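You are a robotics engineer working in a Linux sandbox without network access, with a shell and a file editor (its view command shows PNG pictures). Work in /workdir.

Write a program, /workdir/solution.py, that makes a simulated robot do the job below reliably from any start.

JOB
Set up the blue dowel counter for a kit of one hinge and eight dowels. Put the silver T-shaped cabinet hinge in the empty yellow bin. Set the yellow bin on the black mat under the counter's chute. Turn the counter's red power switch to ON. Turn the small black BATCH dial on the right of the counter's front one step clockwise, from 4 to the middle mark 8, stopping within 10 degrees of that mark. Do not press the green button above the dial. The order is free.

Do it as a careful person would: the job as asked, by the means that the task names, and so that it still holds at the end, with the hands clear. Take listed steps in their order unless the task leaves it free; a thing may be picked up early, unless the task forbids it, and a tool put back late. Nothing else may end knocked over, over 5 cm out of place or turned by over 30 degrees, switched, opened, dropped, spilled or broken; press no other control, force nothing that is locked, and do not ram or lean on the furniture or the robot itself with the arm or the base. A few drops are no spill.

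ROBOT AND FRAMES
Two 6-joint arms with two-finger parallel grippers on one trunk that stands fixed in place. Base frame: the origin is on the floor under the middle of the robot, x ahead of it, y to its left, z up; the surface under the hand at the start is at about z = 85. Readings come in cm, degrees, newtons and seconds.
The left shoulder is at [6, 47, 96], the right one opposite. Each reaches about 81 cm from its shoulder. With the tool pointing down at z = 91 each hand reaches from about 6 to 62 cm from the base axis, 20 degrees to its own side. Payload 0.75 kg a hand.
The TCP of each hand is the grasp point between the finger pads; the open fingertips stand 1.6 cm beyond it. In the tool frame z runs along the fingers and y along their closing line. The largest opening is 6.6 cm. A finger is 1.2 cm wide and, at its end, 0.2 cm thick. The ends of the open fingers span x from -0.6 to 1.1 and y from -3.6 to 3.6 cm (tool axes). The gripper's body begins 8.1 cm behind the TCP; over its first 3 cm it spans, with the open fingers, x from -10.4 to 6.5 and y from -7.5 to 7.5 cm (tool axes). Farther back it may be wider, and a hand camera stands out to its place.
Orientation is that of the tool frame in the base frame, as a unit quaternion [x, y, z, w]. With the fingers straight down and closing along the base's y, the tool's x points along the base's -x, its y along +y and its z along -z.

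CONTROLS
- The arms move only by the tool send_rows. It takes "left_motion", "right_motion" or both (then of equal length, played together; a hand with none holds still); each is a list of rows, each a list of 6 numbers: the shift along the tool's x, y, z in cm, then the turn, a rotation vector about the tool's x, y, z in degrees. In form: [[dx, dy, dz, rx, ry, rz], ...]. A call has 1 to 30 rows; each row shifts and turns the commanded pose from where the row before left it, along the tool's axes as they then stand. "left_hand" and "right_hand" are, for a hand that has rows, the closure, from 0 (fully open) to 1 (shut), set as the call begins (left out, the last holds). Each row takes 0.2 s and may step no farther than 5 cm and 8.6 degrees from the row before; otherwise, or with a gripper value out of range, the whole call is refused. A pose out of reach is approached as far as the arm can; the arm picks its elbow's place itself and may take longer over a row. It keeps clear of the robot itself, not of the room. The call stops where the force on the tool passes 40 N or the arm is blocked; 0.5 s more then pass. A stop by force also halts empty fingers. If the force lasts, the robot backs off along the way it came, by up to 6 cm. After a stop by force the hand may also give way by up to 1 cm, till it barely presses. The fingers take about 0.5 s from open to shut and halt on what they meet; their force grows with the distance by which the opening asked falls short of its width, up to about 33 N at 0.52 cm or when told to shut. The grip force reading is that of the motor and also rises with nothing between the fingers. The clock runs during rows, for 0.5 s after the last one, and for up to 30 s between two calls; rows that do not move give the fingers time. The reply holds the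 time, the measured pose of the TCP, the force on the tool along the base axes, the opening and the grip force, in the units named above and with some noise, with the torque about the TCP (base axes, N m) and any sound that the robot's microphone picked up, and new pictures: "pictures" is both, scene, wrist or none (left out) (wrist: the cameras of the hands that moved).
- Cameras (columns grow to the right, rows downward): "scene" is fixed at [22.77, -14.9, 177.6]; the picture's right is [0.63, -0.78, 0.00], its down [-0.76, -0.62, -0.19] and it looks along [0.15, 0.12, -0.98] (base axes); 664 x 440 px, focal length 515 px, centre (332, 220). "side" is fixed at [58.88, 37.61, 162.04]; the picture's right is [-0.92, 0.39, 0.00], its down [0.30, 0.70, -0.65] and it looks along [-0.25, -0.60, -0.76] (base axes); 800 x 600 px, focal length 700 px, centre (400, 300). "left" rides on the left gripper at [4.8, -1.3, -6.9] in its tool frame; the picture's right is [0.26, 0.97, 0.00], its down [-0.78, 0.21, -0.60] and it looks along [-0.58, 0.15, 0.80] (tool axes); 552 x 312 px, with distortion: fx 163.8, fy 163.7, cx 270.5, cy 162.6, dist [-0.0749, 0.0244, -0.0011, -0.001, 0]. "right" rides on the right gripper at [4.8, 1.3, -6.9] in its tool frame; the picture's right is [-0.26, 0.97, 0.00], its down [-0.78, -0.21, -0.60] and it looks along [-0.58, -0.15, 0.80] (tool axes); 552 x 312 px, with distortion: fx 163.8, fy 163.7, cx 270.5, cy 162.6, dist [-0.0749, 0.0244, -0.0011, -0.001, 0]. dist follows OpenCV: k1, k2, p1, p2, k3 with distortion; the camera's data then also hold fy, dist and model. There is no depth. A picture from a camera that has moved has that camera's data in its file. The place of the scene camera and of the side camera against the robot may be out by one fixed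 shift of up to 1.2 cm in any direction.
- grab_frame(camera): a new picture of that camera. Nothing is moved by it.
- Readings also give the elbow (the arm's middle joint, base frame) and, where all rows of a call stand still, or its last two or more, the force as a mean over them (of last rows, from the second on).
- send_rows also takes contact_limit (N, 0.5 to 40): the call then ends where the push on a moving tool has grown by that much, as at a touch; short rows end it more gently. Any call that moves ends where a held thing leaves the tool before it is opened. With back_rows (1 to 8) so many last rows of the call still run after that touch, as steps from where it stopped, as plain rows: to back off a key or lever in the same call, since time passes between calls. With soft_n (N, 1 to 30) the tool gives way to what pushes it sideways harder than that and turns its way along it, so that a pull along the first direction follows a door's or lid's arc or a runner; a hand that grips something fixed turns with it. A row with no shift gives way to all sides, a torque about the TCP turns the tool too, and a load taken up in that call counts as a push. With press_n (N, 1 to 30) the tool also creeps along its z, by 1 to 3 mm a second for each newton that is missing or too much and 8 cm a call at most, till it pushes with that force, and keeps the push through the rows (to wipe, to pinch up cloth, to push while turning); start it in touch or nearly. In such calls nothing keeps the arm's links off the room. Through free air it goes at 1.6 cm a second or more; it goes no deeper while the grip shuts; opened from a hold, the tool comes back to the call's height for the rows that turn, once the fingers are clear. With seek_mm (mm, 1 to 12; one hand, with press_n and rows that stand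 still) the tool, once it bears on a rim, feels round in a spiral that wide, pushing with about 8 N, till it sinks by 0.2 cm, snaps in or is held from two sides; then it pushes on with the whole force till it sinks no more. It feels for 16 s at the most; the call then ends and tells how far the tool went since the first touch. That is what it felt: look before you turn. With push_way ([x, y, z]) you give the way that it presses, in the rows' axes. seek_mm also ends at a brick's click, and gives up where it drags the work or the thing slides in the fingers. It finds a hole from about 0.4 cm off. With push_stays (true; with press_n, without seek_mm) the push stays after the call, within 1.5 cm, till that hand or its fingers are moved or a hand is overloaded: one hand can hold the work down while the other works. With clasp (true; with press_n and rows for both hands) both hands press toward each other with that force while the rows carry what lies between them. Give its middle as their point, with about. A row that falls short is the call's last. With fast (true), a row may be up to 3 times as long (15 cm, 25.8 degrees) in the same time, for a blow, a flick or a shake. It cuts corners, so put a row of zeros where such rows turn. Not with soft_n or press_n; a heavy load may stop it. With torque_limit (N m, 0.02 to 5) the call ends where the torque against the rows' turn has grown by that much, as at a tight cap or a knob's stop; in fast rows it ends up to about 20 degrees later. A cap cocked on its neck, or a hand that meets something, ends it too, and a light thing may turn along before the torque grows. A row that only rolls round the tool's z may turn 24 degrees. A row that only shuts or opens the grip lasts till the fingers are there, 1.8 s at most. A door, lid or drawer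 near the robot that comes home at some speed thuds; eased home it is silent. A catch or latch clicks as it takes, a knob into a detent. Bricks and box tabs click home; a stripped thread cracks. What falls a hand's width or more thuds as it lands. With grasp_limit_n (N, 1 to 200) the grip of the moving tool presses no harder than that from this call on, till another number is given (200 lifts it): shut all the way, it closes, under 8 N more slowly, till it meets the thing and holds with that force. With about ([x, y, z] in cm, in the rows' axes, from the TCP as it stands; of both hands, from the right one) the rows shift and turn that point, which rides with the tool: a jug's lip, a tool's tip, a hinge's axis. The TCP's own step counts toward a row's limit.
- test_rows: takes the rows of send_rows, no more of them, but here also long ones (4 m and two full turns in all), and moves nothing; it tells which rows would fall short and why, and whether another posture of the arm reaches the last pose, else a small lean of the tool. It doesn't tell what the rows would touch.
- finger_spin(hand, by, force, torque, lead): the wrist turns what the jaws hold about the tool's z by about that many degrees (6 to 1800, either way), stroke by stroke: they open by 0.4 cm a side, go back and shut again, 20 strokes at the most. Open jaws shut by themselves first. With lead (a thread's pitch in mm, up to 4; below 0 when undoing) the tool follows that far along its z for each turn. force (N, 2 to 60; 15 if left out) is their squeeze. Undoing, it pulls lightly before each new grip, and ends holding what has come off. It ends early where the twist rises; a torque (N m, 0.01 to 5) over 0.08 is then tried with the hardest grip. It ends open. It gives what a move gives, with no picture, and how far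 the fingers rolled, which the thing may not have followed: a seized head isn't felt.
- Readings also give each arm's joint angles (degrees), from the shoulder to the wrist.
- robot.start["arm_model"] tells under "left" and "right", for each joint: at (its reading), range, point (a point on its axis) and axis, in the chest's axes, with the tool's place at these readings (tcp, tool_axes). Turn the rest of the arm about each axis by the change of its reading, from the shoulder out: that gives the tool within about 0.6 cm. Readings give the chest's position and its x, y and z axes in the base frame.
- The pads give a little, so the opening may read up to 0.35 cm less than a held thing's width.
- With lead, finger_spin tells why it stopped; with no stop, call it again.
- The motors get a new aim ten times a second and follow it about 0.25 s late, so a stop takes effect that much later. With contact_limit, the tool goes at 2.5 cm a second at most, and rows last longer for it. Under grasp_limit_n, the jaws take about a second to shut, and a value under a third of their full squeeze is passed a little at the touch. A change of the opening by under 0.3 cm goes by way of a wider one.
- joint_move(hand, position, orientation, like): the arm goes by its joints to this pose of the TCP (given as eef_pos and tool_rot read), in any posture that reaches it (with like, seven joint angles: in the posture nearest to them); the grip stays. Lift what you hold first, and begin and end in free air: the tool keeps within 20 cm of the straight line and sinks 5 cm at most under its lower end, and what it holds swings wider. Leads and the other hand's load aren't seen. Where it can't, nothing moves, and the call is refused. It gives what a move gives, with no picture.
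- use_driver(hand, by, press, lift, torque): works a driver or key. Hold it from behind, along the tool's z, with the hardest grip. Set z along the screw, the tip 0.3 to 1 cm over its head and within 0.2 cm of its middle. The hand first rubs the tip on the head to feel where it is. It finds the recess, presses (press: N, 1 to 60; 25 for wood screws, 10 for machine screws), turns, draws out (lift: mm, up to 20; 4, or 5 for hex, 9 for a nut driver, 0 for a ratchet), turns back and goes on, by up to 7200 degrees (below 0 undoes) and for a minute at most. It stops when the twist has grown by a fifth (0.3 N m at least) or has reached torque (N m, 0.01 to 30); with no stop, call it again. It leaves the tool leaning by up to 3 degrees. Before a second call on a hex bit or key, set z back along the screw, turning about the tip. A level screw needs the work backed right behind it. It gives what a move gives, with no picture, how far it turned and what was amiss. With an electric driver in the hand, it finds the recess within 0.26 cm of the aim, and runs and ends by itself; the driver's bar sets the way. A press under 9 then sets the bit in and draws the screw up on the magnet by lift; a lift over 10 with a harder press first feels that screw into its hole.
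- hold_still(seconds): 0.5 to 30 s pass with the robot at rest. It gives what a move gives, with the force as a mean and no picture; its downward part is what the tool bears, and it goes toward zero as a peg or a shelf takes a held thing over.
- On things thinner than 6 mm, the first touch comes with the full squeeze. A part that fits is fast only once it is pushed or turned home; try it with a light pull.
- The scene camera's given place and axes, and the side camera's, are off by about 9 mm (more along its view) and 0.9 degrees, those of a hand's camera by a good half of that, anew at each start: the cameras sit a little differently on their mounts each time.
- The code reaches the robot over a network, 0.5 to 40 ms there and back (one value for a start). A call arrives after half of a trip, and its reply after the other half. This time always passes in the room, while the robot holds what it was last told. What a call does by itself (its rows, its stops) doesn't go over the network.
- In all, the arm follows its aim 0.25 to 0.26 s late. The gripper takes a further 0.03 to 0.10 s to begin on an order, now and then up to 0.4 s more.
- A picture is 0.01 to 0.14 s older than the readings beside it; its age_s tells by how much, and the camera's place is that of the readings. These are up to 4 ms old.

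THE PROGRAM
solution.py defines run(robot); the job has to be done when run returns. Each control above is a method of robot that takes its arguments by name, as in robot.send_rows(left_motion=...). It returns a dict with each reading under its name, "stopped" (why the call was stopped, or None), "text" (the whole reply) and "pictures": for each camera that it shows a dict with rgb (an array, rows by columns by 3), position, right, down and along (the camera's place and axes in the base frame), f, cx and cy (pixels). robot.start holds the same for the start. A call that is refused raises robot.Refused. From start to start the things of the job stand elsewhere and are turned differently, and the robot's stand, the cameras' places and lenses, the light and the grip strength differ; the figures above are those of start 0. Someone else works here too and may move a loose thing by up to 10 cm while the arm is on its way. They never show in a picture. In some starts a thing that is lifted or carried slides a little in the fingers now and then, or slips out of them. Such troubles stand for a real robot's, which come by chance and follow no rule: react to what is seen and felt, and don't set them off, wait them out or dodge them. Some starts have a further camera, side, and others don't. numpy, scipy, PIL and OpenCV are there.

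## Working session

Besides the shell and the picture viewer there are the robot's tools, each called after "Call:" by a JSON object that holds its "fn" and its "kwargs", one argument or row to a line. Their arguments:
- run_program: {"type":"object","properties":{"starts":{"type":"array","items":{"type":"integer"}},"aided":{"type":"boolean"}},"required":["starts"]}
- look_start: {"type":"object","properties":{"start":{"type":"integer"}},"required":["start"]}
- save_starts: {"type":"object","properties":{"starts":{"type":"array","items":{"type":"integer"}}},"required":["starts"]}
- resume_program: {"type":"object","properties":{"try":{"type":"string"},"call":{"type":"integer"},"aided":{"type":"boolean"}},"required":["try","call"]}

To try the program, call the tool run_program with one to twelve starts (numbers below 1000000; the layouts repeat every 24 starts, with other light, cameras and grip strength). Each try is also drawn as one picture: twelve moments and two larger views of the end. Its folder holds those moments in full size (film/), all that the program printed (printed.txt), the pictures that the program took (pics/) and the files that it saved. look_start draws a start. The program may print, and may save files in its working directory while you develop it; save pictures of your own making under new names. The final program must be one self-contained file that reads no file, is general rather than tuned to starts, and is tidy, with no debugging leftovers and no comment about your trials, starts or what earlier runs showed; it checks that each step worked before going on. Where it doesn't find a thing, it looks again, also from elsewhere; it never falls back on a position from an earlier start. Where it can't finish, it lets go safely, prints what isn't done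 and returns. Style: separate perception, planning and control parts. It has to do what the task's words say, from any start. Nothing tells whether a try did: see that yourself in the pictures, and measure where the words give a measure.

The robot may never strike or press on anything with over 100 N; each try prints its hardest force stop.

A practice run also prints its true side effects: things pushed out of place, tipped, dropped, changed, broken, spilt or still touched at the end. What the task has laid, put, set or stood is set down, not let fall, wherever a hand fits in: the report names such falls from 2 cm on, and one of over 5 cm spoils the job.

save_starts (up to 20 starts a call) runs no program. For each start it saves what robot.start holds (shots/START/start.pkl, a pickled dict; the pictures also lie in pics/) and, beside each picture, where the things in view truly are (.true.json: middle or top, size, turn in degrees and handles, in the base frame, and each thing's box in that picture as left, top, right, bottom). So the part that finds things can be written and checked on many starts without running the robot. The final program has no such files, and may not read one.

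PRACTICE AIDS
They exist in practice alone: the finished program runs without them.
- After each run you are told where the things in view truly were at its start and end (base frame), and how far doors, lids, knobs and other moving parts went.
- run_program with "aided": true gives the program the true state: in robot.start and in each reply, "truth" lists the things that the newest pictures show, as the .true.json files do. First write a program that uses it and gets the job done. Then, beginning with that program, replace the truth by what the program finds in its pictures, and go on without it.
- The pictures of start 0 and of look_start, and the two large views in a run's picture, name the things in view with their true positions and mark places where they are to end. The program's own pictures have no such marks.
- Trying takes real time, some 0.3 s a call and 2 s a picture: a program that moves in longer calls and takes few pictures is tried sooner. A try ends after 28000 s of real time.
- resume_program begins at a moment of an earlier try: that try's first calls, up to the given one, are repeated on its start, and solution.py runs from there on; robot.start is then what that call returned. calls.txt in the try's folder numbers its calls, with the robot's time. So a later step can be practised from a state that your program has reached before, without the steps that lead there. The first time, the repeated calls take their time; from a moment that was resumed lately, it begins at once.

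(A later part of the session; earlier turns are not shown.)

```bash
cd /workdir/dev && cat src/40*
```

```text
# ------------------------------------------------------------------ planning

DOWN = frame(turn=(0, 180, 0))
PARKED = np.array([-20.0, -30.0, 100.0, 0.0, 95.0, 0.0])
BIN_PLACE = frame((-11.2, 0, MAT.bounds[2, 1]))
GROUND = [Box((-200, 200), (-200, 200), (-50, 0)), MAT]
# The arms stay high over the machines to either side of the work place.
NEIGHBOURS = [Box((-24, 60), (56, 150), (0, 12)), Box((-24, 60), (-150, -44), (0, 18))]

EASY_ENOUGH = 9.0

# A grasp has the tool's pose at the pick, and its pose in the frame of the thing once that is held.
Grasp = namedtuple("Grasp", "cost tool hold")
Transfer = namedtuple("Transfer", "cost arm grasp route")


class Room:
    """What the hand and its load have to keep clear of."""

    def __init__(self, loose=(), clutter=None, knobs=KNOB_SPACES):
        self.boxes = [BODY, HOPPER, CHUTE, BUTTON] + list(knobs) + NEIGHBOURS + list(loose)
        self.clutter = clutter

    def clearance(self, points, extra=()):
        low, high = points.min(0), points.max(0)
        nearest = 8.0
        boxes = self.boxes + list(extra)
        extents = np.array([box.extent for box in boxes])
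        apart = norm(np.maximum(np.maximum(extents[:, 0] - high, low - extents[:, 1]), 0))
        for index in apart.argsort():
            if apart[index] <= max(nearest, 0):
                nearest = min(nearest, boxes[index].distance(points).min())
        if self.clutter is not None and low[2] < 8:
            cells = ((points[:, :2] - GRID[0, 0]) / CELL).T
            beside = ndimage.map_coordinates(self.clutter, cells, order=0, mode="constant", cval=99)
            nearest = min(nearest, np.hypot(beside, np.maximum(points[:, 2] - 4, 0)).min() + 0.4)
        return nearest


def crowding(clearance, least, ample):
    return np.inf if clearance < least else max(0, ample / max(clearance, 0.5) - 1) ** 2


class Arm:
    """An arm as the planner knows it."""

    def __init__(self, side, chain, base):
        self.side, self.chain = side, chain
        self.calibration = Calibration(chain, base)
        self.skin = np.vstack([box.skin(1.5) for box in hand_boxes(side)])
        self.fingers = np.vstack([box.skin(1.5) for box in finger_boxes(0.02)])

    def finger_points(self, tool, gap):
        return apply(tool, self.fingers + np.sign(self.fingers) * [0, gap / 2, 0])

    def body_clearance(self, q, tool, room, extra=()):
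        _, elbow, wrist = self.calibration.skeleton(q)
        forearm = np.linspace(wrist, elbow, 12)
        return min(room.clearance(apply(tool, self.skin), GROUND + list(extra)),
                   min(box.distance(forearm).min() for box in (BODY, HOPPER, CHUTE)) - 4.5)

    def strain(self, q):
        slack = -1 if q is None else self.chain.slack(q)
        return np.inf if slack < 0 else (max(0, 22 - slack) / 10) ** 2

    def pose_cost(self, tool, gap, room, bend=1, extra=()):
        """How awkward or tight a tool pose is; infinite if it can't be had."""
        q = self.calibration.joints(tool, bend)
        cost = self.strain(q)
        if cost < np.inf:
            cost += crowding(self.body_clearance(q, tool, room, extra), 0.8, 3.5)
        if cost < np.inf:
            cost += crowding(room.clearance(self.finger_points(tool, gap), extra), 0.3, 1.3)
        return cost

    def track(self, tools, bend):
        """Joint angles along a row of tool poses, or None if the arm can't follow it."""
        path = []
        for tool in tools:
            q = self.calibration.joints(tool, bend)
            if q is None or self.chain.slack(q) < -3 or (path and np.abs(q - path[-1]).max() > 60):
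                return None
            path.append(q)
        return path

    def sweep(self, start, end, step, swing):
        """Joint angles on the straight way after start, so close that the tool moves no more than this."""
        rough = [self.chain.tool(q) for q in np.linspace(start, end, 9)]
        count = 8 * max(max(np.divide(separation(a, b), (step, swing))) for a, b in zip(rough, rough[1:]))
        count = max(count, np.abs(end - start).max() / (1.5 * swing))
        return list(np.linspace(start, end, int(count) + 2)[1:])


def backed_off(tool, distance):
    return tool @ frame((0, 0, -distance))


def through(poses, step, swing):
    return [pose for a, b in zip(poses, poses[1:]) for pose in between(a, b, step, swing)]


def drawn_back(arm, q):
    """A posture with the hand higher and farther from the counter, if the arm has one."""
    tool = arm.calibration.tool(q)
    home = arm.calibration.skeleton(q)[0] - tool[:3, 3]
    for shift in (5 * home / norm(home) + (-6, 0, 6), (-3, 0, 6), 3 * home / norm(home) + (0, 0, 4)):
        back = arm.calibration.joints(shifted(tool, shift), q[4])
        if arm.strain(back) < np.inf and np.abs(back - q).max() < 60:
            return back
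    return q


def plan_retreat(arm, q, gap, distance, room):
    """Where to draw the opened fingers, keeping them in their own plane."""
    tool, options = arm.calibration.tool(q), []
    for angle, length in itertools.product(range(-75, 76, 15), (distance, 0.6 * distance, 0.2 * distance)):
        way = between(tool, tool @ frame(about_y(angle) @ (0, 0, -length)), 1.5, 10)
        path = arm.track(way, q[4])
        if path and way[-1][2, 3] > tool[2, 3] - 1:
            free = np.array([arm.body_clearance(*place_on_way, room) for place_on_way in zip(path, way)])
            free[-1] = min(free[-1], 2 * room.clearance(arm.finger_points(way[-1], gap)))
            options.append(((angle / 20) ** 2 + 2 * (distance - length) + 3 * (np.maximum(1.5 - free, 0) ** 2).sum(),
                            way[-1]))
    return min(options, key=first, default=(0, tool))[1]


def plan_travel(arm, start, end, room):
    """Postures to pass on a roomy way between two postures, with an empty hand."""
    def tucked(q):
        return np.r_[q[0], PARKED[1:3], q[3:]]

    def leg_cost(a, b):
        cost = 1.0
        for q in arm.sweep(a, b, 4, 12):
            tool = arm.calibration.tool(q)
            free = min(arm.body_clearance(q, tool, room), room.clearance(arm.finger_points(tool, FULL_GAP), GROUND))
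            cost += 1 + max(0, 6 - free) ** 3
        return cost

    stops = [start, drawn_back(arm, start), tucked(start), tucked(end), drawn_back(arm, end), end]
    ways = [(0.0, [])]
    for stop in stops[1:]:
        ways.append(min(((cost + leg_cost(last, stop), way + [stop]) for (cost, way), last in zip(ways, stops)),
                        key=first))
    return ways[-1][1]


def plan_viewpoints(arm, target, room):
    """Postures from which the hand camera sees a point: the best first, each well apart from the others."""
    options = []
    for azimuth, tilt, distance, roll in itertools.product(range(-80, 81, 20), (20, 35, 50), (22, 30), (0, -60, 60)):
        tool = backed_off(frame(target, (0, 0, azimuth)) @ frame(turn=(0, 180 - tilt, 0)), distance)
        tool = tool @ frame(turn=(0, 0, roll))
        q = arm.calibration.joints(tool, 1)
        if arm.strain(q) > 1 or cast(tool[:3, 3], tool[None, :3, 2], COUNTER)[0][0] < distance - 1:
            continue
        if min(arm.body_clearance(q, tool, room), room.clearance(arm.finger_points(tool, FULL_GAP))) > 6.5:
            options.append((arm.strain(q) + (azimuth / 50) ** 2 + distance / 8 + abs(tilt - 40) / 30 + abs(roll) / 200,
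                            tool, q))
    chosen = []
    for _, tool, q in sorted(options, key=first):
        if all(separation(tool, other)[1] > 50 for other, _ in chosen):
            chosen.append((tool, q))
    return [q for _, q in chosen]


def pinch(point, flip, pitch, roll=0):
    """Tool pose with the fingertips at a point and the jaws across x; pitch leans it along x, roll sideways."""
    return frame(point, (roll, 0, 0)) @ frame(turn=(0, pitch, 0)) @ frame(turn=(0, 0, flip)) @ DOWN @ frame(-TIPS)


class HingeCargo:
    """The hinge is held across its arm, near its centre of weight, with the fingertips down on the ground."""

    name, shape, middle, period = "the hinge", HINGE, HINGE_MIDDLE, 360
    skin = np.vstack([box.skin(1.0) for box in HINGE])
    open_gap, release_gap, held_gaps = 3.8, 3.2, (0.9, 2.6)
    stand_off, sink = 4.5, 0.65

    @staticmethod
    def grasps(pose):
        for along, flip, pitch, roll in itertools.product((1.6, 0.2, -1.2), (0, 180), range(-56, 57, 7),
                                                          range(-24, 25, 6)):
            height = 0.35 + 0.4 * abs(np.sin(np.radians(pitch))) + 1.2 * abs(np.sin(np.radians(roll)))
            cost = (pitch / 45) ** 2 + (roll / 14) ** 2 + ((along - 1.8) / 1.5) ** 2
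            yield Grasp(cost, pose @ pinch((along, 0, height), flip, pitch, roll),
                        pinch((along, 0, 0.35), flip, pitch))

    @staticmethod
    def laid(cost, middle):
        """Ways to lay it down around a middle: flat, or rolled so little that it settles by itself."""
        return [(cost + (roll / 14) ** 2, middle @ frame((0, 0, 0.02 * abs(roll)), (roll, 0, 0)) @ frame(-HINGE_MIDDLE))
                for roll in (0, -16, 16)]

    @classmethod
    def goals(cls, bin_pose):
        return [goal for yaw in range(0, 360, 20) for goal in cls.laid(0, bin_pose @ frame((0, 0, BIN_FLOOR), (0, 0, yaw)))]

    @classmethod
    def halts(cls, pose):
        """Open places on and beside the mat to lay it down for a new grip."""
        spots = ((0, 4), (0.5, -1), (1, -5), (1, 16), (1.5, 22), (2, -16))
        return [goal for (cost, y), yaw in itertools.product(spots, yaw_of(pose) + np.arange(-90, 91, 30))
                for goal in cls.laid(cost + abs(wrapped(yaw, 180)) / 40, at_rest(frame((-18, y, 0), (0, 0, yaw))))]

    @staticmethod
    def routes(start, goal):
        """Out from under the chute, then just over the ground or over the bin's wall."""
        exits = [(0, 0, 1), (-4, 0, 1), (-4, 0, 0), (-8, 0, 0.5), (-8, 0, 0), (-4, -3, 0.5), (-4, 3, 0.5), (-8, -3, 0)]
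        for top, (back, aside, rise), share in itertools.product((2.0, goal[2, 3] + 6.2), exits, (0.15, 0.5)):
            up, over = shifted(start, (0, 0, np.clip(top - start[2, 3], 0, 1))), shifted(goal, (0, 0, top - goal[2, 3]))
            out = shifted(up, (back, aside, rise * (top - up[2, 3])))
            midway = shifted(out @ frame(turn=share * turn_of(inverse(out) @ over)), share * (over - out)[:3, 3])
            midway[[0, 2], 3] = min(midway[0, 3], out[0, 3]), top
            if not back or apply(out, HINGE_MIDDLE)[0] > BENCH.bounds[0, 0]:
                yield [start, up, out, midway, over, goal]


class BinCargo:
    """The bin is held near the middle of a long wall."""

    name, shape, middle, period = "the bin", BIN_SIDES, np.zeros(3), 180
    skin = BIN_BULK.skin(2.0)
    open_gap, release_gap, held_gaps = 4.2, 2.4, (0.08, 0.9)
    stand_off, sink = 7.0, 0.0

    @staticmethod
    def grasps(pose):
        for wall, along, flip, pitch in itertools.product((-6.9, 6.9), (0, -1.5, 1.5, -3, 3), (0, 180),
                                                          range(-55, 56, 5)):
            hold = pinch((along, wall, 2.2), flip, pitch)
            yield Grasp((pitch / 50) ** 2 + (along / 1.7) ** 2, pose @ hold, hold)

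    @staticmethod
    def goals(_):
        return [(cost, BIN_PLACE @ frame(turn=(0, 0, yaw + half)))
                for cost, yaw in ((0, 0), (2, -6), (2, 6), (6, 90)) for half in (0, 180)]

    @staticmethod
    def halts(_):
        """Places beside the mat to set it down for a new grip."""
        return [((y - 19) / 6 + abs(yaw) / 30, frame((x, y, 0), (0, 0, yaw + half)))
                for x in (-11, -15) for y in (20, 24, 28, 32) for yaw in range(-50, 51, 25) for half in (0, 180)]

    @staticmethod
    def routes(start, goal):
        """Just over the bench and the mat, away from the counter while it turns."""
        top = MAT.bounds[2, 1] + 1.9
        up, over = (shifted(pose, (0, 0, top - pose[2, 3])) for pose in (start, goal))
        yield [start, up, over, goal]
        for front, share in itertools.product((-13.5, -16, -19), (0, 0.4)):
            out = shifted(up, (front - up[0, 3], share * (over[1, 3] - up[1, 3]), 0))
            yield [start, up, out, shifted(over, (min(0, front - over[0, 3]), 0, 0)), over, goal]


def nearest_twin(cargo, pose, like):
    """Of the poses in which a symmetric thing takes up the same room, the one that is turned most like another."""
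    turn = yaw_of(like) - yaw_of(pose)
    return pose @ frame(turn=(0, 0, turn - wrapped(turn, cargo.period)))


def has_moved(cargo, before, now, leeway):
    distance, angle = separation(before, nearest_twin(cargo, now, before))
    return distance > leeway or angle > 8 * leeway


def route_cost(arm, cargo, hold, route, room, limit):
    """How tight and long a route is; infinite if it is blocked or dearer than the limit."""
    least = min(0.5, room.clearance(apply(route[0], cargo.skin)) - 0.2)
    for poses in (route[1:-1], through(route, 2.0, 8)):
        costs = []
        for pose in poses:
            costs.append(crowding(room.clearance(apply(pose, cargo.skin)), least, 1.6)
                         + arm.pose_cost(pose @ hold, np.mean(cargo.held_gaps), room))
            if 0.6 * costs[-1] >= limit:
                return np.inf
    if arm.track([pose @ hold for pose in [route[0]] + poses], 1) is None:
        return np.inf
    return 0.6 * max(costs) + np.mean(costs) + 0.03 * len(poses)


def rank_goals(arm, cargo, hold, goals, room):
    """The goals at which the hand can let go of a thing held like this, each with its cost."""
    ranked = []
    for cost, goal in goals:
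        cost += arm.pose_cost(goal @ hold, cargo.release_gap, room)
        if cost < np.inf and room.clearance(apply(goal, cargo.skin)) > 0.5:
            cost += 0.3 * arm.pose_cost(backed_off(goal @ hold, cargo.stand_off), cargo.release_gap, room)
            ranked.append((cost, goal))
    return ranked


def plan_carry(arm, cargo, grasp, ranked_goals, room, limit=np.inf):
    """The best goal and way there for a thing held by this grasp, as (cost, route); no route if over the limit."""
    start, best = grasp.tool @ inverse(grasp.hold), None
    ends = [(cost + separation(start, goal)[1] / 80, goal) for cost, goal in ranked_goals]
    for cost, goal in sorted(ends, key=first)[:4]:
        for route in cargo.routes(start, goal):
            if cost + 1.2 < limit:
                total = cost + route_cost(arm, cargo, grasp.hold, route, room, limit - cost - 0.5)
                if total < limit:
                    limit, best = total, route
    return limit, best


def plan_transfer(arms, cargo, pose, goals, room):
    """The best arm, grasp and route that take a thing to one of the goals; its cost is infinite if there is none."""
    near = place(cargo.shape, pose)
    picks = []
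    for arm, grasp in itertools.product(arms, cargo.grasps(pose)):
        cost = grasp.cost + arm.pose_cost(grasp.tool, cargo.open_gap, room, extra=near)
        if cost < np.inf:
            cost += 0.5 * arm.pose_cost(backed_off(grasp.tool, cargo.stand_off), cargo.open_gap, room)
        if cost < np.inf:
            picks.append((cost, arm, grasp))
    best, tried, ranked = Transfer(np.inf, None, None, None), 0, {}
    for cost, arm, grasp in sorted(picks, key=first):
        if cost + 1.2 > best.cost or tried > (60 if best.arm is None else 25):
            break
        key = arm, grasp.hold.tobytes()
        if key not in ranked:
            ranked[key] = rank_goals(arm, cargo, grasp.hold, goals, room)
        tried += any(cost + end + 1.2 < best.cost for end, _ in ranked[key])
        rest, route = plan_carry(arm, cargo, grasp, ranked[key], room, best.cost - cost)
        if route:
            best = Transfer(cost + rest, arm, grasp, route)
    return best


def plan_halt(arms, cargo, pose, room, shunned=()):
    halts = [halt for halt in cargo.halts(pose)
             if all(has_moved(cargo, other, at_rest(halt[1], cargo.middle), 2.5) for other in (pose, *shunned))]
    return plan_transfer(arms, cargo, pose, halts, room)


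def plan_move(arms, cargo, pose, goals, room):
    """A transfer to a goal or, where that is tight or out of reach, to a halt from which a new grip does better."""
    best, tried = plan_transfer(arms, cargo, pose, goals, room), []
    while best.cost > EASY_ENOUGH and len(tried) < 3:
        stage = plan_halt(arms, cargo, pose, room, tried)
        if stage.cost + 4 >= best.cost:
            break
        tried.append(at_rest(stage.route[-1], cargo.middle))
        onward = plan_transfer(arms, cargo, tried[-1], goals, room)
        best = min(best, stage._replace(cost=stage.cost + 1 + min(onward.cost, 50)), key=first)
    return best


def knob_grip(knob, lean, angle, distance=0):
    """Tool pose that takes a knob's blade at this angle, or that far before it. The lean keeps it off the chute."""
    middle = (1.0 - KNOB_DEPTH, knob.y, KNOB_HEIGHT)
    return backed_off(frame(middle, lean) @ frame(turn=(angle, 0, 0)) @ frame(turn=(0, 90, 0)), 1.1 + distance)


def plan_turn(arms, knob, room):
    """The arm, wrist bend and lean with which a knob can be turned through its marks, or None."""
    options = []
    angles = np.linspace(knob.rest, knob.wanted + 5, 7)
    for arm, bend, down, inward in itertools.product(arms, (-1, 1), (0, 6, 12), (0, 4, 8)):
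        lean = (0, down, -inward * np.sign(knob.y))
        tools = [knob_grip(knob, lean, angle) for angle in angles]
        way = [knob_grip(knob, lean, angles[0], 10)] + tools + [knob_grip(knob, lean, angles[-1], 10)]
        if arm.track(way, bend):
            cost = max(arm.pose_cost(tool, 3, room, bend) for tool in way) + (norm(np.array(lean)) / 9) ** 2
            options.append((cost, arm, bend, lean))
    best = min(options, key=first, default=(np.inf,))
    return best[1:] if best[0] < np.inf else None
```

```bash
cd /workdir/dev && cat src/50* src/60*
```

```text
# ------------------------------------------------------------------- control

class Setback(Exception):
    """A step went wrong in a way that a new look and a new try may mend."""


class Link:
    """The robot and its newest readings."""

    def __init__(self, robot):
        self.robot, self.readings = robot, robot.start

    def call(self, control, **arguments):
        try:
            return getattr(self.robot, control)(**arguments)
        except self.robot.Refused as refusal:
            raise Setback(f"{control} was refused: {refusal}") from None

    def move(self, control, **arguments):
        self.readings = self.call(control, **arguments)
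        return self.readings["stopped"]

    def picture(self, camera):
        return View(self.call("grab_frame", camera=camera)["pictures"][camera])


class Hand(Arm):
    """Drives an arm. Its joints are soft, so each is aimed beyond its goal by its sag and its friction."""

    SAG = np.array([0, 0.22, 0.14, 0.3, 0.3, 0])
    FRICTION = np.array([0.22, 0.5, 0.42, 0.32, 0.2, 0.4])
    FRICTION_PER_LOAD = np.array([0, 0.09, 0, 0, 0, 0])

    def __init__(self, link, side):
        start = link.readings
        super().__init__(side, Chain(start["arm_model"][side], start["chest position"]), np.eye(4))
        self.link = link
        self.aim = self.read_pose()
        self.mount = inverse(self.aim) @ link.picture(side).given
        self.heading, self.trim, self.friction = np.zeros(6), np.zeros(6), self.FRICTION

    def read(self, name):
        return self.link.readings[f"{self.side}_{name}"]

    def read_pose(self):
        return frame(self.read("eef_pos"), Rotation.from_quat(self.read("tool_rot")).as_rotvec(degrees=True))

    @property
    def q(self):
        return np.array(self.read("joint angles"))[Chain.MOVING]

    @property
    def tool(self):
        return self.calibration.tool(self.q)

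    @property
    def gap(self):
        return self.read("finger_gap")

    def led(self, q):
        torque = self.chain.burden(q)
        friction = self.friction + self.FRICTION_PER_LOAD * np.abs(torque)
        return q - self.SAG * torque + friction * self.heading + self.trim

    def head_for(self, q, origin):
        """Note which way each joint moves from the origin; gives the origin for the next step."""
        moves = np.abs(q - origin) > 0.07
        self.heading = np.where(moves, np.sign(q - origin), self.heading)
        return np.where(moves, q, origin)

    def send(self, aims, **options):
        for index in range(0, len(aims), 30):
            poses = [self.aim] + aims[index:index + 30]
            steps = [inverse(a) @ b for a, b in zip(poses, poses[1:])]
            rows = [[*map(float, step[:3, 3]), *map(float, turn_of(step))] for step in steps]
            self.arrive(poses[-1], self.link.move("send_rows", **{f"{self.side}_motion": rows}, **options))

    def arrive(self, aim, stopped):
        self.aim = self.read_pose() if stopped else aim
        if stopped:
            raise Setback(f"the {self.side} arm stopped: {stopped}")

    def follow(self, path, free=True):
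        """Pass through a row of postures. In free air, what is missed at the end corrects later aims."""
        origin, aims = self.q, [self.aim]
        for q in path:
            origin = self.head_for(q, origin)
            aims += between(aims[-1], self.chain.tool(self.led(q)), 4.5, 8)
        self.send(aims[1:] + aims[-1:])
        if free:
            miss = np.clip(path[-1] - self.q, -1, 1)
            self.trim = np.clip(self.trim + 0.55 * miss, -2.5, 2.5)
            self.friction = np.clip(self.friction + 0.15 * miss * self.heading, 0, 2.5 * self.FRICTION)

    def leap(self, q):
        """Go to a nearby posture by the joints, which also takes the wrist through straight."""
        self.head_for(q, self.q)
        aim = self.chain.tool(self.led(q))
        try:
            stopped = self.link.move("joint_move", hand=self.side, position=aim[:3, 3].tolist(),
                                     orientation=Rotation.from_matrix(aim[:3, :3]).as_quat().tolist(),
                                     like=np.insert(q, 2, 0).tolist())
        except Setback:
            self.follow(self.sweep(self.q, q, 3, 6))
        else:
            self.arrive(aim, stopped)
        if np.abs(self.q - q).max() > 12:
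            raise Setback(f"the {self.side} arm didn't take the planned posture")

    def swing(self, *postures):
        for posture in postures:
            for q in self.sweep(self.q, posture, 20, 40):
                if abs(q[4]) > 5:
                    self.leap(q)

    def travel(self, posture, room):
        self.swing(*plan_travel(self, self.q, posture, room))

    def glide(self, tools, speed=8.0, free=True):
        """Move the tool in straight lines through these poses, at about this many cm a second."""
        path = self.track(through([self.tool] + tools, speed / 5, speed / 1.5), self.q[4])
        if path is None:
            raise Setback(f"the {self.side} arm can't follow the planned way")
        self.follow(path, free)

    def settle(self, tool):
        for _ in range(4):
            distance, angle = separation(self.tool, tool)
            if distance < 0.25 and angle < 1.5:
                return
            self.glide([tool], 4)
        if separation(self.tool, tool)[0] > 0.8:
            raise Setback(f"the {self.side} hand didn't get to its place")

    def posture(self, tool, bend=1):
        q = self.calibration.joints(tool, bend)
        if q is None or self.chain.slack(q) < -3:
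            raise Setback(f"the {self.side} arm doesn't reach the planned place")
        return q

    def grip(self, gap):
        self.send([self.aim] * 2, **{f"{self.side}_hand": float(np.clip(1 - gap / FULL_GAP, 0, 1))})

    def holds(self, cargo):
        return cargo.held_gaps[0] < self.gap < cargo.held_gaps[1]

    def carry(self, cargo, hold, poses):
        self.glide([pose @ hold for pose in poses], 6)
        if not self.holds(cargo):
            raise Setback(f"{cargo.name} is no longer in the fingers")

    def lower(self, tool):
        """Bring a held thing gently down until it bears on the ground."""
        self.glide([shifted(tool, (0, 0, self.tool[2, 3] - tool[2, 3])), shifted(tool, (0, 0, 1))], 4, free=False)
        self.glide([shifted(tool, (0, 0, -0.2))], 2, free=False)

    def let_go(self, gap, distance, room):
        self.grip(gap)
        self.glide([plan_retreat(self, self.q, gap, distance, room)], 5)

    def parts(self):
        """Blocks around the arm, for what it hides from the other cameras."""
        shoulder, elbow, wrist = self.calibration.skeleton(self.q)
        hand = place(hand_boxes(self.side) + finger_boxes(self.gap), self.tool)
        return blind(hand, 1.0) + [limb_box(shoulder, elbow, 5), limb_box(elbow, wrist, 5)]

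    def look(self, screens=()):
        """A view from the hand camera. Where it shows the counter well, the arm's calibration learns from it."""
        view = self.link.picture(self.side)

        def seat():
            view.pose = self.tool @ self.mount
            view.screens = blind(place(finger_boxes(self.gap), self.tool), 0.1)

        seat()
        view.screens += list(screens)
        fit = register(view, (1.5, 1.5, 1.5, 4, 4, 4), 3 if self.calibration.ready else 14)
        if fit.support > 0.6 and fit.count >= 25:
            doubt = 9 * fit.covariance + np.diag([0.08] * 3 + [0.25] * 3) ** 2
            self.calibration.learn(self.q, self.mount, view.pose, doubt)
        seat()
        return view


# ----------------------------------------------------------------------- job

class Job:
    def __init__(self, robot):
        self.link = Link(robot)
        self.hands = [Hand(self.link, side) for side in ("left", "right")]
        self.camera_names = [name for name in robot.start["pictures"] if name not in ("left", "right")]
        self.cameras = {}
        self.bin = self.hinge = self.clutter = None

    def room(self, *left_out, knobs=KNOB_SPACES):
        things = [(BinCargo, self.bin), (HingeCargo, self.hinge)]
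        return Room([box for cargo, pose in things if pose is not None and cargo not in left_out
                     for box in place(cargo.shape, pose)], self.clutter, knobs)

    def arm_parts(self):
        return [box for hand in self.hands for box in hand.parts()]

    def find_station(self):
        for hand in self.hands:
            hand.swing(np.r_[hand.q[0], PARKED[1:]], PARKED)
        bases = []
        for name in self.camera_names:
            view = self.link.picture(name)
            base = find_counter(view, self.arm_parts())
            if base is not None:
                self.cameras[name] = view.pose
                bases.append(base)
        if not bases:
            raise Setback("the counter isn't seen")
        for hand in self.hands:
            hand.calibration.base = bases[0]

    def fixed_views(self):
        views = [self.link.picture(name) for name in self.cameras]
        for view, pose in zip(views, self.cameras.values()):
            view.pose, view.screens = pose, self.arm_parts()
        return views

    def hand_view(self, hand):
        things = [(blind([BIN_BULK], 0.6), self.bin), (blind(HINGE, 0.6), self.hinge)]
        return hand.look([box for shape, pose in things if pose is not None for box in place(shape, pose)])

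    def survey(self, views):
        self.bin = find_bin(views)
        hinge, score = find_hinge(views, self.bin, BIN_PLACE[:3, 3] if self.hinge is None else self.hinge[:3, 3])
        self.hinge = hinge if score > 0.4 else None

    def park(self, hand):
        if np.abs(hand.q - PARKED).max() > 5:
            hand.travel(PARKED, self.room())

    def take_out(self, hand):
        for other in self.hands:
            if other is not hand:
                self.park(other)
        if hand.calibration.sightings:
            return
        views = []
        for waist, pitch in ((-20, 70), (-20, 31), (10, 60)):
            hand.swing(np.r_[waist, PARKED[1:4], pitch, 0])
            views.append(self.link.picture(hand.side))
        fit = fit_mount(views, hand.mount, hand.gap)
        if fit.support > 0.4:
            hand.mount = fit.pose
        for q in plan_viewpoints(hand, (-9, 0, 4), self.room()):
            hand.travel(q, self.room())
            self.hand_view(hand)
            if len(hand.calibration.sightings) >= 2:
                return
        raise Setback(f"the {hand.side} hand's camera doesn't show the counter")

    def pose_of(self, cargo):
        pose = self.bin if cargo is BinCargo else self.hinge
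        if pose is None:
            raise Setback(f"the {cargo.name} isn't seen")
        return pose

    def transfer(self, cargo):
        self.survey(self.fixed_views())
        pose, goals = self.pose_of(cargo), cargo.goals(self.pose_of(BinCargo))
        plan = plan_transfer(self.hands, cargo, pose, goals, self.room(cargo, HingeCargo))
        if plan is None:
            raise Setback(f"no hand can move the {cargo.name}")
        hand, grasp = plan.arm, plan.grasp
        self.take_out(hand)
        hand.grip(cargo.open_gap)
        hand.travel(hand.calibration.joints(backed_off(grasp.tool, cargo.stand_off), 1), self.room())
        self.survey([self.hand_view(hand)] + self.fixed_views())
        distance, angle = separation(pose, self.pose_of(cargo))
        if distance > 1.5 or angle > 10:
            raise Setback(f"the {cargo.name} isn't where it was")
        tool = self.pose_of(cargo) @ inverse(pose) @ grasp.tool
        hand.glide([backed_off(tool, cargo.stand_off), backed_off(tool, cargo.stand_off - 2.5)], 5)
        hand.settle(backed_off(tool, cargo.stand_off - 2.5))
        hand.glide([backed_off(tool, 0.6)], 3)
        hand.glide([tool], 2)
        self.hand_view(hand)
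        hand.grip(0)
        hand.glide([shifted(tool, (0, 0, 1.2))], 3)
        self.hand_view(hand)
        if not cargo.held_gaps[0] < hand.gap < cargo.held_gaps[1]:
            raise Setback(f"the fingers missed the {cargo.name}")
        route = [pose @ grasp.hold for pose in plan.route]
        hand.glide(route[1:-1], 6)
        hand.settle(route[-2])
        self.hand_view(hand)
        self.fixed_views()
        hand.glide([shifted(route[-1], (0, 0, 0.8))], 4)
        hand.glide([shifted(route[-1], (0, 0, -0.1))], 2, free=False)
        self.hand_view(hand)
        hand.grip(cargo.release_gap)
        if cargo is BinCargo:
            self.bin = plan.route[-1]
        self.hinge = plan.route[-1]
        hand.glide([backed_off(route[-1], cargo.stand_off)], 5)
        self.survey([self.hand_view(hand)] + self.fixed_views())

    def turn(self, knob):
        hand, bend, lean = plan_turn(self.hands, knob, self.room(knobs=()))
        self.take_out(hand)
        hand.grip(FULL_GAP)
        hand.travel(hand.calibration.joints(knob_grip(knob, lean, knob.rest, 11), bend), self.room())
        self.hand_view(hand)
        hand.glide([knob_grip(knob, lean, knob.rest, 5)])
        angle = read_knob(self.hand_view(hand), knob)
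        hand.grip(3)
        hand.glide([knob_grip(knob, lean, angle, 2.5)], 4)
        hand.settle(knob_grip(knob, lean, angle, 2.5))
        hand.glide([knob_grip(knob, lean, angle, 0)], 3)
        hand.settle(knob_grip(knob, lean, angle, 0))
        self.hand_view(hand)
        hand.grip(0)
        hand.glide([knob_grip(knob, lean, knob.wanted)], 6, free=False)
        self.hand_view(hand)
        self.fixed_views()
        hand.grip(3)
        hand.glide([knob_grip(knob, lean, knob.wanted, 5)], 4)
        hand.grip(FULL_GAP)
        read_knob(self.hand_view(hand), knob)
        hand.glide([knob_grip(knob, lean, knob.wanted, 11)])


def run(robot):
    job = Job(robot)
    job.find_station()
    job.survey(job.fixed_views())
    for step, what in ((job.turn, DIAL), (job.transfer, HingeCargo), (job.transfer, BinCargo), (job.turn, SWITCH)):
        for _ in range(2):
            try:
                step(what)
                break
            except Setback as setback:
                print(setback)
            finally:
                for hand in job.hands:
                    job.park(hand)
```

```bash
cd /workdir/dev && cat src/30* src/31* src/32* src/34* src/36*
```

```text
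# ---------------------------------------------------------------- perception

Fit = namedtuple("Fit", "pose support count covariance")


class View:
    """A picture, its camera's given and corrected pose, and the parts of the robot that screened it."""

    def __init__(self, picture):
        self.rgb = np.asarray(picture["rgb"], np.float32)
        axes = np.column_stack([picture["right"], picture["down"], picture["along"]])
        self.given = frame(picture["position"], turn_of(axes))
        self.pose = self.given
        self.focal = np.array([picture["f"], picture.get("fy", picture["f"])])
        self.centre = np.array([picture["cx"], picture["cy"]]) - 0.5
        self.lens = np.zeros(5) if picture.get("dist") is None else np.array(picture["dist"], float)
        self.size = np.array(self.rgb.shape[1::-1])
        red, _, blue = cv2.split(cv2.GaussianBlur(self.rgb, (0, 0), 0.7))
        self.warmth = (red - blue) / (red + blue + 20)
        self.grey = self.rgb.mean(-1)
        self.screens = []

    @property
    def eye(self):
        return self.pose[:3, 3]

    def project(self, points):
        """Pixels of points; far outside the picture for those that are behind the camera."""
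        local = (np.asarray(points, float) - self.eye) @ self.pose[:3, :3]
        x, y = np.moveaxis(np.clip(local[..., :2] / np.maximum(local[..., 2:], 1e-6), -5, 5), -1, 0)
        k1, k2, p1, p2, k3 = self.lens
        r2 = x * x + y * y
        gain = 1 + r2 * (k1 + r2 * (k2 + r2 * k3))
        bent = [x * gain + 2 * p1 * x * y + p2 * (r2 + 2 * x * x), y * gain + p1 * (r2 + 2 * y * y) + 2 * p2 * x * y]
        return np.stack(bent, -1) * self.focal + self.centre

    def shows(self, pixels, border=2):
        return ((pixels >= border) & (pixels <= self.size - 1 - border)).all(-1)

    def rays(self, points):
        """Unit vectors from the camera to points, and the points' distances."""
        distance = norm(points - self.eye)
        return (points - self.eye) / distance[..., None], distance

    def sees(self, points, boxes):
        """Which points are in the picture and not behind any of the blocks."""
        rays, distance = self.rays(points)
        return self.shows(self.project(points)) & (cast(self.eye, rays, boxes)[0] > distance - 0.15)


def sample(image, pixels):
    return ndimage.map_coordinates(image, [pixels[..., 1], pixels[..., 0]], order=1, mode="nearest")


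def outline(view, boxes, others, spacing=0.5):
    """Visible points of the blocks' edges where the tone changes.

    Their directions along the edges are such that the warmer side lies on the right in the picture.
    """
    points, along = map(np.concatenate, zip(*[box.edges(spacing) for box in boxes]))
    world = boxes + others
    rays, _ = view.rays(points)
    across = np.cross(rays, along)
    slant = norm(across)
    across *= 0.02 / (slant[:, None] + 1e-9)
    right, left = (cast(view.eye, view.rays(points + side * across)[0], world)[1] for side in (1, -1))
    keep = view.sees(points, world) & (slant > 0.2) & (np.abs(np.nan_to_num(right - left)) > 0.1)
    return points[keep], along[keep] * np.sign(right - left)[keep, None]


def nearest_edges(view, image, points, along, reach, contrast):
    """Search across an outline for the place where the image rises; gives pixels, normals, offsets, found."""
    pixels = view.project(points)
    tangent = view.project(points + 0.02 * along) - pixels
    normals = tangent[:, ::-1] * [-1, 1] / (norm(tangent)[:, None] + 1e-12)
    steps = np.arange(-reach - 1.5, reach + 1.6, 0.5)
    profile = sample(image, pixels[:, None] + normals[:, None] * steps[:, None])
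    slope = 2 * ndimage.gaussian_filter1d(profile, 1.6, axis=1, order=1, mode="nearest")
    before, here, after = slope[:, :-2], slope[:, 1:-1], slope[:, 2:]
    peak = (here >= before) & (here > after) & (here > contrast)
    merit = peak * np.minimum(here, 4 * contrast) / (1 + (steps[1:-1] / reach) ** 2)
    best = np.arange(len(points)), merit.argmax(1)
    bend = np.minimum(before[best] + after[best] - 2 * here[best], -1e-6)
    offsets = steps[1:-1][best[1]] + np.clip(0.25 * (before[best] - after[best]) / bend, -0.5, 0.5)
    return pixels, normals, offsets, peak[best] & view.shows(pixels)


def fit_outline(sights, guess, start, doubt, reaches, contrast=4.0):
    """Move a body till its outlines lie on the edges of the pictures.

    sights(pose) lists (view, image, points, along) for the body at that pose. The fit sets out from start; doubt
    tells how far the body may be from guess, along and about each of its own axes.
    """
    doubt = np.maximum(np.array(doubt, float), 1e-3)
    pose = start
    for reach in reaches:
        shifts, slopes, count = [np.zeros(0)], [np.zeros((0, 6))], 0
        for view, image, points, along in sights(pose):
            pixels, normals, offsets, found = nearest_edges(view, image, points, along, reach, contrast)
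            local = apply(inverse(pose), points)
            nudged = [view.project(apply(pose @ frame(d[:3], d[3:]), local)) for d in 0.01 * np.eye(6)]
            slopes.append((100 * ((np.array(nudged) - pixels) * normals).sum(-1)).T[found])
            shifts.append(offsets[found])
            count += len(points)
        shifts, slopes = np.concatenate(shifts), np.concatenate(slopes)
        drift = inverse(guess) @ pose
        drift, step = np.r_[drift[:3, 3], turn_of(drift)], np.zeros(6)
        for scale in np.geomspace(reach, max(0.5, reach / 6), 6):
            weight = 0.5 / (1 + ((shifts - slopes @ step) / scale) ** 2) ** 2
            stiffness = (slopes.T * weight) @ slopes + np.diag(doubt ** -2)
            step = np.linalg.solve(stiffness, (slopes.T * weight) @ shifts - drift / doubt ** 2)
        pose = pose @ frame(step[:3], step[3:])
    agree = int((np.abs(shifts - slopes @ step) < 1.3).sum())
    return Fit(pose, agree / max(count, 1), agree, np.linalg.inv(stiffness))


def fit_mount(views, mount, gap):
    """The hand camera's true pose in the tool frame, from the outline of the fingertips in its pictures."""
    points, along = [], []
    for side in (-1, 1):
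        corners = np.array([(1.05, 0.95, -2.5), (0.44, 0.07, 0), (-0.44, 0.04, 0), (-1.77, 0.4, -4)])
        corners = (corners + [0, gap / 2, 0]) * [1, side, 1] + TIPS
        for a, b in zip(corners, corners[1:]):
            points += list(np.linspace(a, b, 14)[2:-2])
            along += [side * (b - a) / norm(b - a)] * 10
    points, along = np.array(points), np.array(along)
    for view in views:
        view.pose = mount

    def sights(pose):
        return [(view, np.clip(view.grey, 45, 200), apply(pose, points), along) for view in views]

    fits = [fit_outline(sights, np.eye(4), frame(shift), (0.5, 0.5, 0.6, 0, 0, 0), (10, 6, 4, 2))
            for shift in itertools.product((-0.7, 0, 0.7), repeat=3)]
    fit = max(fits, key=lambda f: f.count)
    return fit._replace(pose=inverse(fit.pose) @ mount)


def tone_marks(view):
    """Visible points of the counter and the bench before it, their tones, and weights that balance the tones."""
    front = np.array(list(itertools.product([0], np.arange(-16, 16.1, 1.3), np.arange(1.5, 26, 1.3))))
    bench = np.array(list(itertools.product(np.arange(-21, 0, 2), np.arange(-16, 17, 2), [0.8])))
    points = np.vstack([front, bench])
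    tones = cast(view.eye, view.rays(points)[0], STATION + view.screens)[1]
    keep = np.isfinite(tones)
    _, kind, counts = np.unique((tones + (points[:, 0] < 0))[keep], return_inverse=True, return_counts=True)
    return points[keep], tones[keep], 1 / (counts[kind] + 30.0)


def tone_match(view, points, tones, weights):
    """How well the picture has the expected tones at the points, from -1 to 1."""
    pixels = view.project(points)
    match = np.clip(2 - np.abs(sample(view.warmth, pixels) - tones) / 0.07, -1, 1)
    return (match * view.shows(pixels)) @ weights / (weights.sum() + 1e-9)


def register(view, doubt, swing):
    """Correct the view's pose by the counter's landmarks; swing is how far off its aim may be."""
    guess = view.pose
    points, tones, weights = tone_marks(view)
    aims = np.linspace(-swing, swing, 13)
    turns = np.array(list(itertools.product(aims, aims, aims[::3])))
    moved = np.array([apply(guess @ frame(turn=turn) @ inverse(guess), points) for turn in turns])
    turn = turns[(tone_match(view, moved, tones, weights) - 0.002 * norm(turns)).argmax()]
    image = view.rgb[..., 0] - view.rgb[..., 2]

    # The body that is fitted is the room, as seen from a camera that stays at the guess.
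    def sights(pose):
        motion = pose @ inverse(guess)
        view.pose = inverse(motion) @ guess
        points, along = outline(view, LANDMARKS, BACKDROP + view.screens)
        view.pose = guess
        return [(view, image, apply(motion, points), along @ motion[:3, :3].T)]

    fits = [fit_outline(sights, guess, start, doubt, (12, 9, 6, 4, 3, 2))
            for start in (guess, guess @ frame(turn=turn))]
    fit = max(fits, key=lambda f: f.count)
    view.pose = guess @ inverse(fit.pose) @ guess
    return fit


def find_counter(view, robot_parts, sway):
    """The base's pose in the counter's frame, or None if it isn't seen. The camera's aim may be off by sway."""
    stands = [frame((x, y, BENCH_HEIGHT), (0, 0, yaw))
              for x in np.arange(40, 85, 1.5) for y in np.arange(-45, 45, 1.5) for yaw in (0, -12, 12)]
    stand = stands[len(stands) // 2]
    for _ in range(2):
        view.pose, view.screens = inverse(stand) @ view.given, []
        points, tones, weights = tone_marks(view)
        view.pose = view.given
        match = np.concatenate([tone_match(view, np.array([apply(s, points) for s in stands[k:k + 500]]),
                                           tones, weights) for k in range(0, len(stands), 500)])
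        stand = stands[match.argmax()]
        stands = [stand @ frame((x, y, 0), (0, 0, yaw))
                  for x in np.arange(-4, 4.1, 0.8) for y in np.arange(-4, 4.1, 0.8) for yaw in range(-12, 13, 3)]
    view.pose, view.screens = inverse(stand) @ view.given, place(robot_parts, inverse(stand))
    fit = register(view, (4, 4, 2, sway, sway, sway + 1.2), 1.5 * sway)
    base = view.pose @ inverse(view.given)
    if fit.support < 0.55 or fit.count < 90 or base[2, 2] < np.cos(np.radians(1.5 + 2 * sway)):
        return None
    origin = apply(inverse(base), (0, 0, 0))
    return inverse(frame((origin[0], origin[1], BENCH_HEIGHT), (0, 0, -yaw_of(base))))


CELL = 0.2
GRID = np.stack(np.meshgrid(np.arange(-34, 26, CELL), np.arange(-36, 60, CELL), indexing="ij"), -1)


def grid_points(height, stride=1):
    places = GRID[stride // 2::stride, stride // 2::stride]
    heights = np.broadcast_to(height, GRID.shape[:2])[stride // 2::stride, stride // 2::stride]
    return np.dstack([places, heights])


def spread_out(coarse):
    return cv2.resize(coarse.astype(np.float32), GRID.shape[1::-1], interpolation=cv2.INTER_LINEAR)


def top_view(views, evidence, heights, screens):
    """Map of the bench, from -1 to 1, of where the views show a thing at all of these heights; 0 where unseen."""
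    total, weights = np.zeros(GRID.shape[:2], np.float32), np.zeros(GRID.shape[:2], np.float32)
    for view in views:
        image = evidence(view)
        value = np.min([sample(image, view.project(grid_points(h))) for h in heights], 0)
        coarse = [grid_points(h, 4) for h in heights]
        seen = np.all([view.sees(c.reshape(-1, 3), screens + view.screens) for c in coarse], 0)
        detail = np.clip(view.focal[0] / norm(coarse[0] - view.eye) / 4, 1, 3) ** 2
        weight = spread_out(seen.reshape(detail.shape) * detail)
        total += weight * value
        weights += weight
    return total / np.maximum(weights, 1)


def match_shape(chart, shape, rim, yaws, bias):
    """Where a footprint best fits a map: filled, with an empty rim around it. Gives its pose and a score up to 1."""
    half = int((max(np.abs(box.bounds[:2]).max() for box in shape) * 1.4 + rim) / CELL)
    ticks = np.arange(-half, half + 1) * CELL
    patch = np.stack(np.meshgrid(ticks, ticks, [0.7], indexing="ij"), -1)[:, :, 0]

    def best_at(yaw):
        distance = np.min([box.distance(patch @ about_z(yaw)) for box in shape], 0)
        filled = np.clip(0.5 - distance / CELL, 0, 1)
        around = np.clip(0.5 + (rim - distance) / CELL, 0, 1) - filled
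        kernel = (filled / filled.sum() - around / around.sum()) / 2
        score = cv2.filter2D(chart, -1, kernel.astype(np.float32), borderType=cv2.BORDER_CONSTANT) + bias
        cell = np.unravel_index(score.argmax(), score.shape)
        return float(score[cell]), yaw, cell

    _, rough, _ = max(map(best_at, yaws))
    score, yaw, cell = max(map(best_at, rough + np.arange(-4.5, 5, 1.5)))
    return frame((*GRID[cell], 0), (0, 0, yaw)), score


def yellowness(view):
    red, green, _ = cv2.split(view.rgb)
    return np.where((green > 0.5 * red) & (green < red), np.clip((view.warmth - 0.46) / 0.08, -1, 1), -1)


def fit_bin(views, guess, doubt):
    images = [view.rgb[..., 0] - 1.7 * view.rgb[..., 2] for view in views]

    def sights(pose):
        return [(view, image, *outline(view, place(BIN, pose), STATION + view.screens))
                for view, image in zip(views, images)]

    return fit_outline(sights, guess, guess, doubt, (12, 9, 6, 4, 2), 6)


def find_bin(views, last):
    """The pose of the bin where it stands on the bench or the mat, or None. Where it was last is tried as well."""
    chart = top_view(views, yellowness, [1.0, 3.5], STATION)
    pose, score = match_shape(chart, [BIN_BULK], 1.5, range(0, 180, 6), 0)
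    guesses = [(1.0, at_rest(pose) @ frame(turn=(0, 0, yaw))) for yaw in (0, 90, 180, 270) if score > 0.3]
    if last is not None:
        guesses.append((1.1, at_rest(last)))
    fits = [(favour, fit_bin(views, guess, (1.5, 1.5, 0, 0, 0, 6))) for favour, guess in guesses]
    ranked = [(favour * fit.count, fit.pose) for favour, fit in fits if fit.count > 25 and fit.support > 0.35]
    return max(ranked, key=first, default=(0, None))[1]


def metal_evidence(view):
    """Bare metal is less warm than wood or yellow plastic, and lighter than the mat."""
    def level(image, points, default):
        seen = view.sees(points, STATION + view.screens)
        return np.median(sample(image, view.project(points[seen]))) if seen.sum() > 20 else default

    mat = MAT.skin(1.0)
    mat = mat[mat[:, 2] > 0]
    dark = level(view.grey, mat, 0.35 * np.median(view.grey))
    light = np.log((cv2.GaussianBlur(view.grey, (0, 0), 0.6) + 5) / (dark + 5))
    return np.clip(np.minimum((light - 0.27) / 0.12, (0.15 - view.warmth) / 0.04), -1, 1)


def find_hinge(views, bin_pose, last):
    """The hinge's pose on the mat, on the bench or in the bin, or None. Where it was last, a part of it will do."""
    flat = grid_points(0.4)
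    away = norm(GRID - (MAT.bounds[:2].mean(1) if last is None else last[:2, 3]))
    bias = 0.12 * (away < 1.5) * (last is not None) - 0.015 * np.clip(away - 20, 0, 12)
    bias -= 0.1 * np.maximum(BENCH.distance(flat) - 3, 0)
    screens = STATION + ([] if bin_pose is None else [BIN_BULK.placed(bin_pose)])
    chart = top_view(views, metal_evidence, [np.clip(2.3 - 0.2 * MAT.distance(flat), 1.1, 1.9)], screens)
    if bin_pose is not None:
        within = BIN_BULK.placed(bin_pose).distance(grid_points(bin_pose[2, 3] + 2.5)) < 0
        chart[within] = top_view(views, lambda view: np.clip((0.52 - view.warmth) / 0.08, -1, 1),
                                 [bin_pose[2, 3] + BIN_FLOOR + 1.1], STATION + place(BIN, bin_pose))[within]
        bias[within] = np.maximum(bias[within], 0) + 0.15
    pose, score = match_shape(chart, HINGE, 1.0, range(0, 360, 8), bias)
    return at_rest(pose, HINGE_MIDDLE, bin_pose) if score > 0.45 else None


def find_clutter(views, known):
    """Map of the distance to whatever else lies on the bench."""
    def bare(view):
        return np.clip((view.warmth - 0.1) / 0.04, -1, 1)

    chart = top_view(views, bare, [0.5], blind(COUNTER + [MAT] + known, 1.0))
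    taken = ndimage.binary_opening((chart < -0.3) & (GRID[..., 0] > BENCH.bounds[0, 0]), iterations=2)
    return ndimage.distance_transform_edt(~taken) * CELL if taken.any() else np.full(taken.shape, 99.0)


def read_knob(view, knob):
    """The angle of the white pointer on a knob's front, or None if it doesn't stand out."""
    angles = np.arange(-100, 100.1, 0.5)

    def line(offset, first, last):
        return np.linspace((-KNOB_DEPTH, offset, first), (-KNOB_DEPTH, offset, last), 8)

    lines = np.array([line(0, 0.8, 1.4), line(-0.29, 0.7, 1.4), line(0.29, 0.7, 1.4), line(0, -1.3, 0.4)])
    points = np.array([apply(frame((0, knob.y, KNOB_HEIGHT), (angle, 0, 0)), lines) for angle in angles])
    pointer, left, right, blade = sample(view.rgb[..., 1], view.project(points)).mean(-1).T
    ridge = ndimage.gaussian_filter1d(pointer - (left + right) / 2, 4)
    best = (ridge - np.abs(left - right) / 2).argmax()
    best = np.where(np.abs(angles - angles[best]) <= 5, ridge, -np.inf).argmax()
    plain = pointer[best] > 1.25 * max(left[best], right[best], blade[best]) + 5
    return angles[best] if plain and view.shows(view.project(points[best])).all() else None


class Calibration:
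    """Kalman filter for where an arm's tool truly is at given joint readings.

    Its state is the base's shift and yaw, an offset for each joint, and a small rest that only holds nearby.
    """

    DOUBT = np.array([1.5, 1.5, 0.4, 0.7] + [1.5, 0.8, 1.0, 4.0, 3.0, 4.0] + [0.2] * 3 + [0.5] * 3)

    def __init__(self, chain, base):
        self.chain, self.base = chain, base
        self.state = np.zeros(16)
        self.covariance = np.diag(self.DOUBT ** 2)
        self.sightings = []

    @property
    def ready(self):
        return len(self.sightings) >= 2

    def parts(self, state):
        base = frame(state[:3], (0, 0, state[3])) @ self.base
        return base, state[4:10], frame(state[10:13], state[13:])

    def tool(self, q, nudge=0):
        base, offsets, rest = self.parts(self.state + nudge)
        return base @ self.chain.tool(q + offsets) @ rest

    def skeleton(self, q):
        """Shoulder, elbow and wrist."""
        base, offsets, _ = self.parts(self.state)
        return apply(base, self.chain.links(q + offsets)[0][1:4])

    def joints(self, tool, bend):
        base, offsets, rest = self.parts(self.state)
        q = self.chain.solve(inverse(base) @ tool @ inverse(rest), bend)
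        return None if q is None else q - offsets

    def learn(self, q, mount, camera, covariance):
        """Take in a measured pose of the hand camera, unless it is implausible."""
        def miss(pose):
            change = inverse(self.tool(q) @ mount) @ pose
            return np.r_[change[:3, 3], turn_of(change)]

        distance, angle = separation(self.sightings[-1], camera) if self.sightings else (0, 0)
        kept = np.r_[np.ones(10), np.full(6, np.exp(-distance / 20 - angle / 60))]
        self.state = self.state * kept
        self.covariance = self.covariance * np.outer(kept, kept) + np.diag((1 - kept ** 2) * self.DOUBT ** 2)
        slopes = np.column_stack([100 * miss(self.tool(q, nudge) @ mount) for nudge in 0.01 * np.eye(16)])
        weight = np.linalg.inv(slopes @ self.covariance @ slopes.T + covariance)
        surprise = miss(camera)
        if surprise @ weight @ surprise > 45:
            return False
        gain = self.covariance @ slopes.T @ weight
        self.state = self.state + gain @ surprise
        self.covariance = self.covariance - gain @ slopes @ self.covariance
        self.sightings.append(camera)
        return True
```

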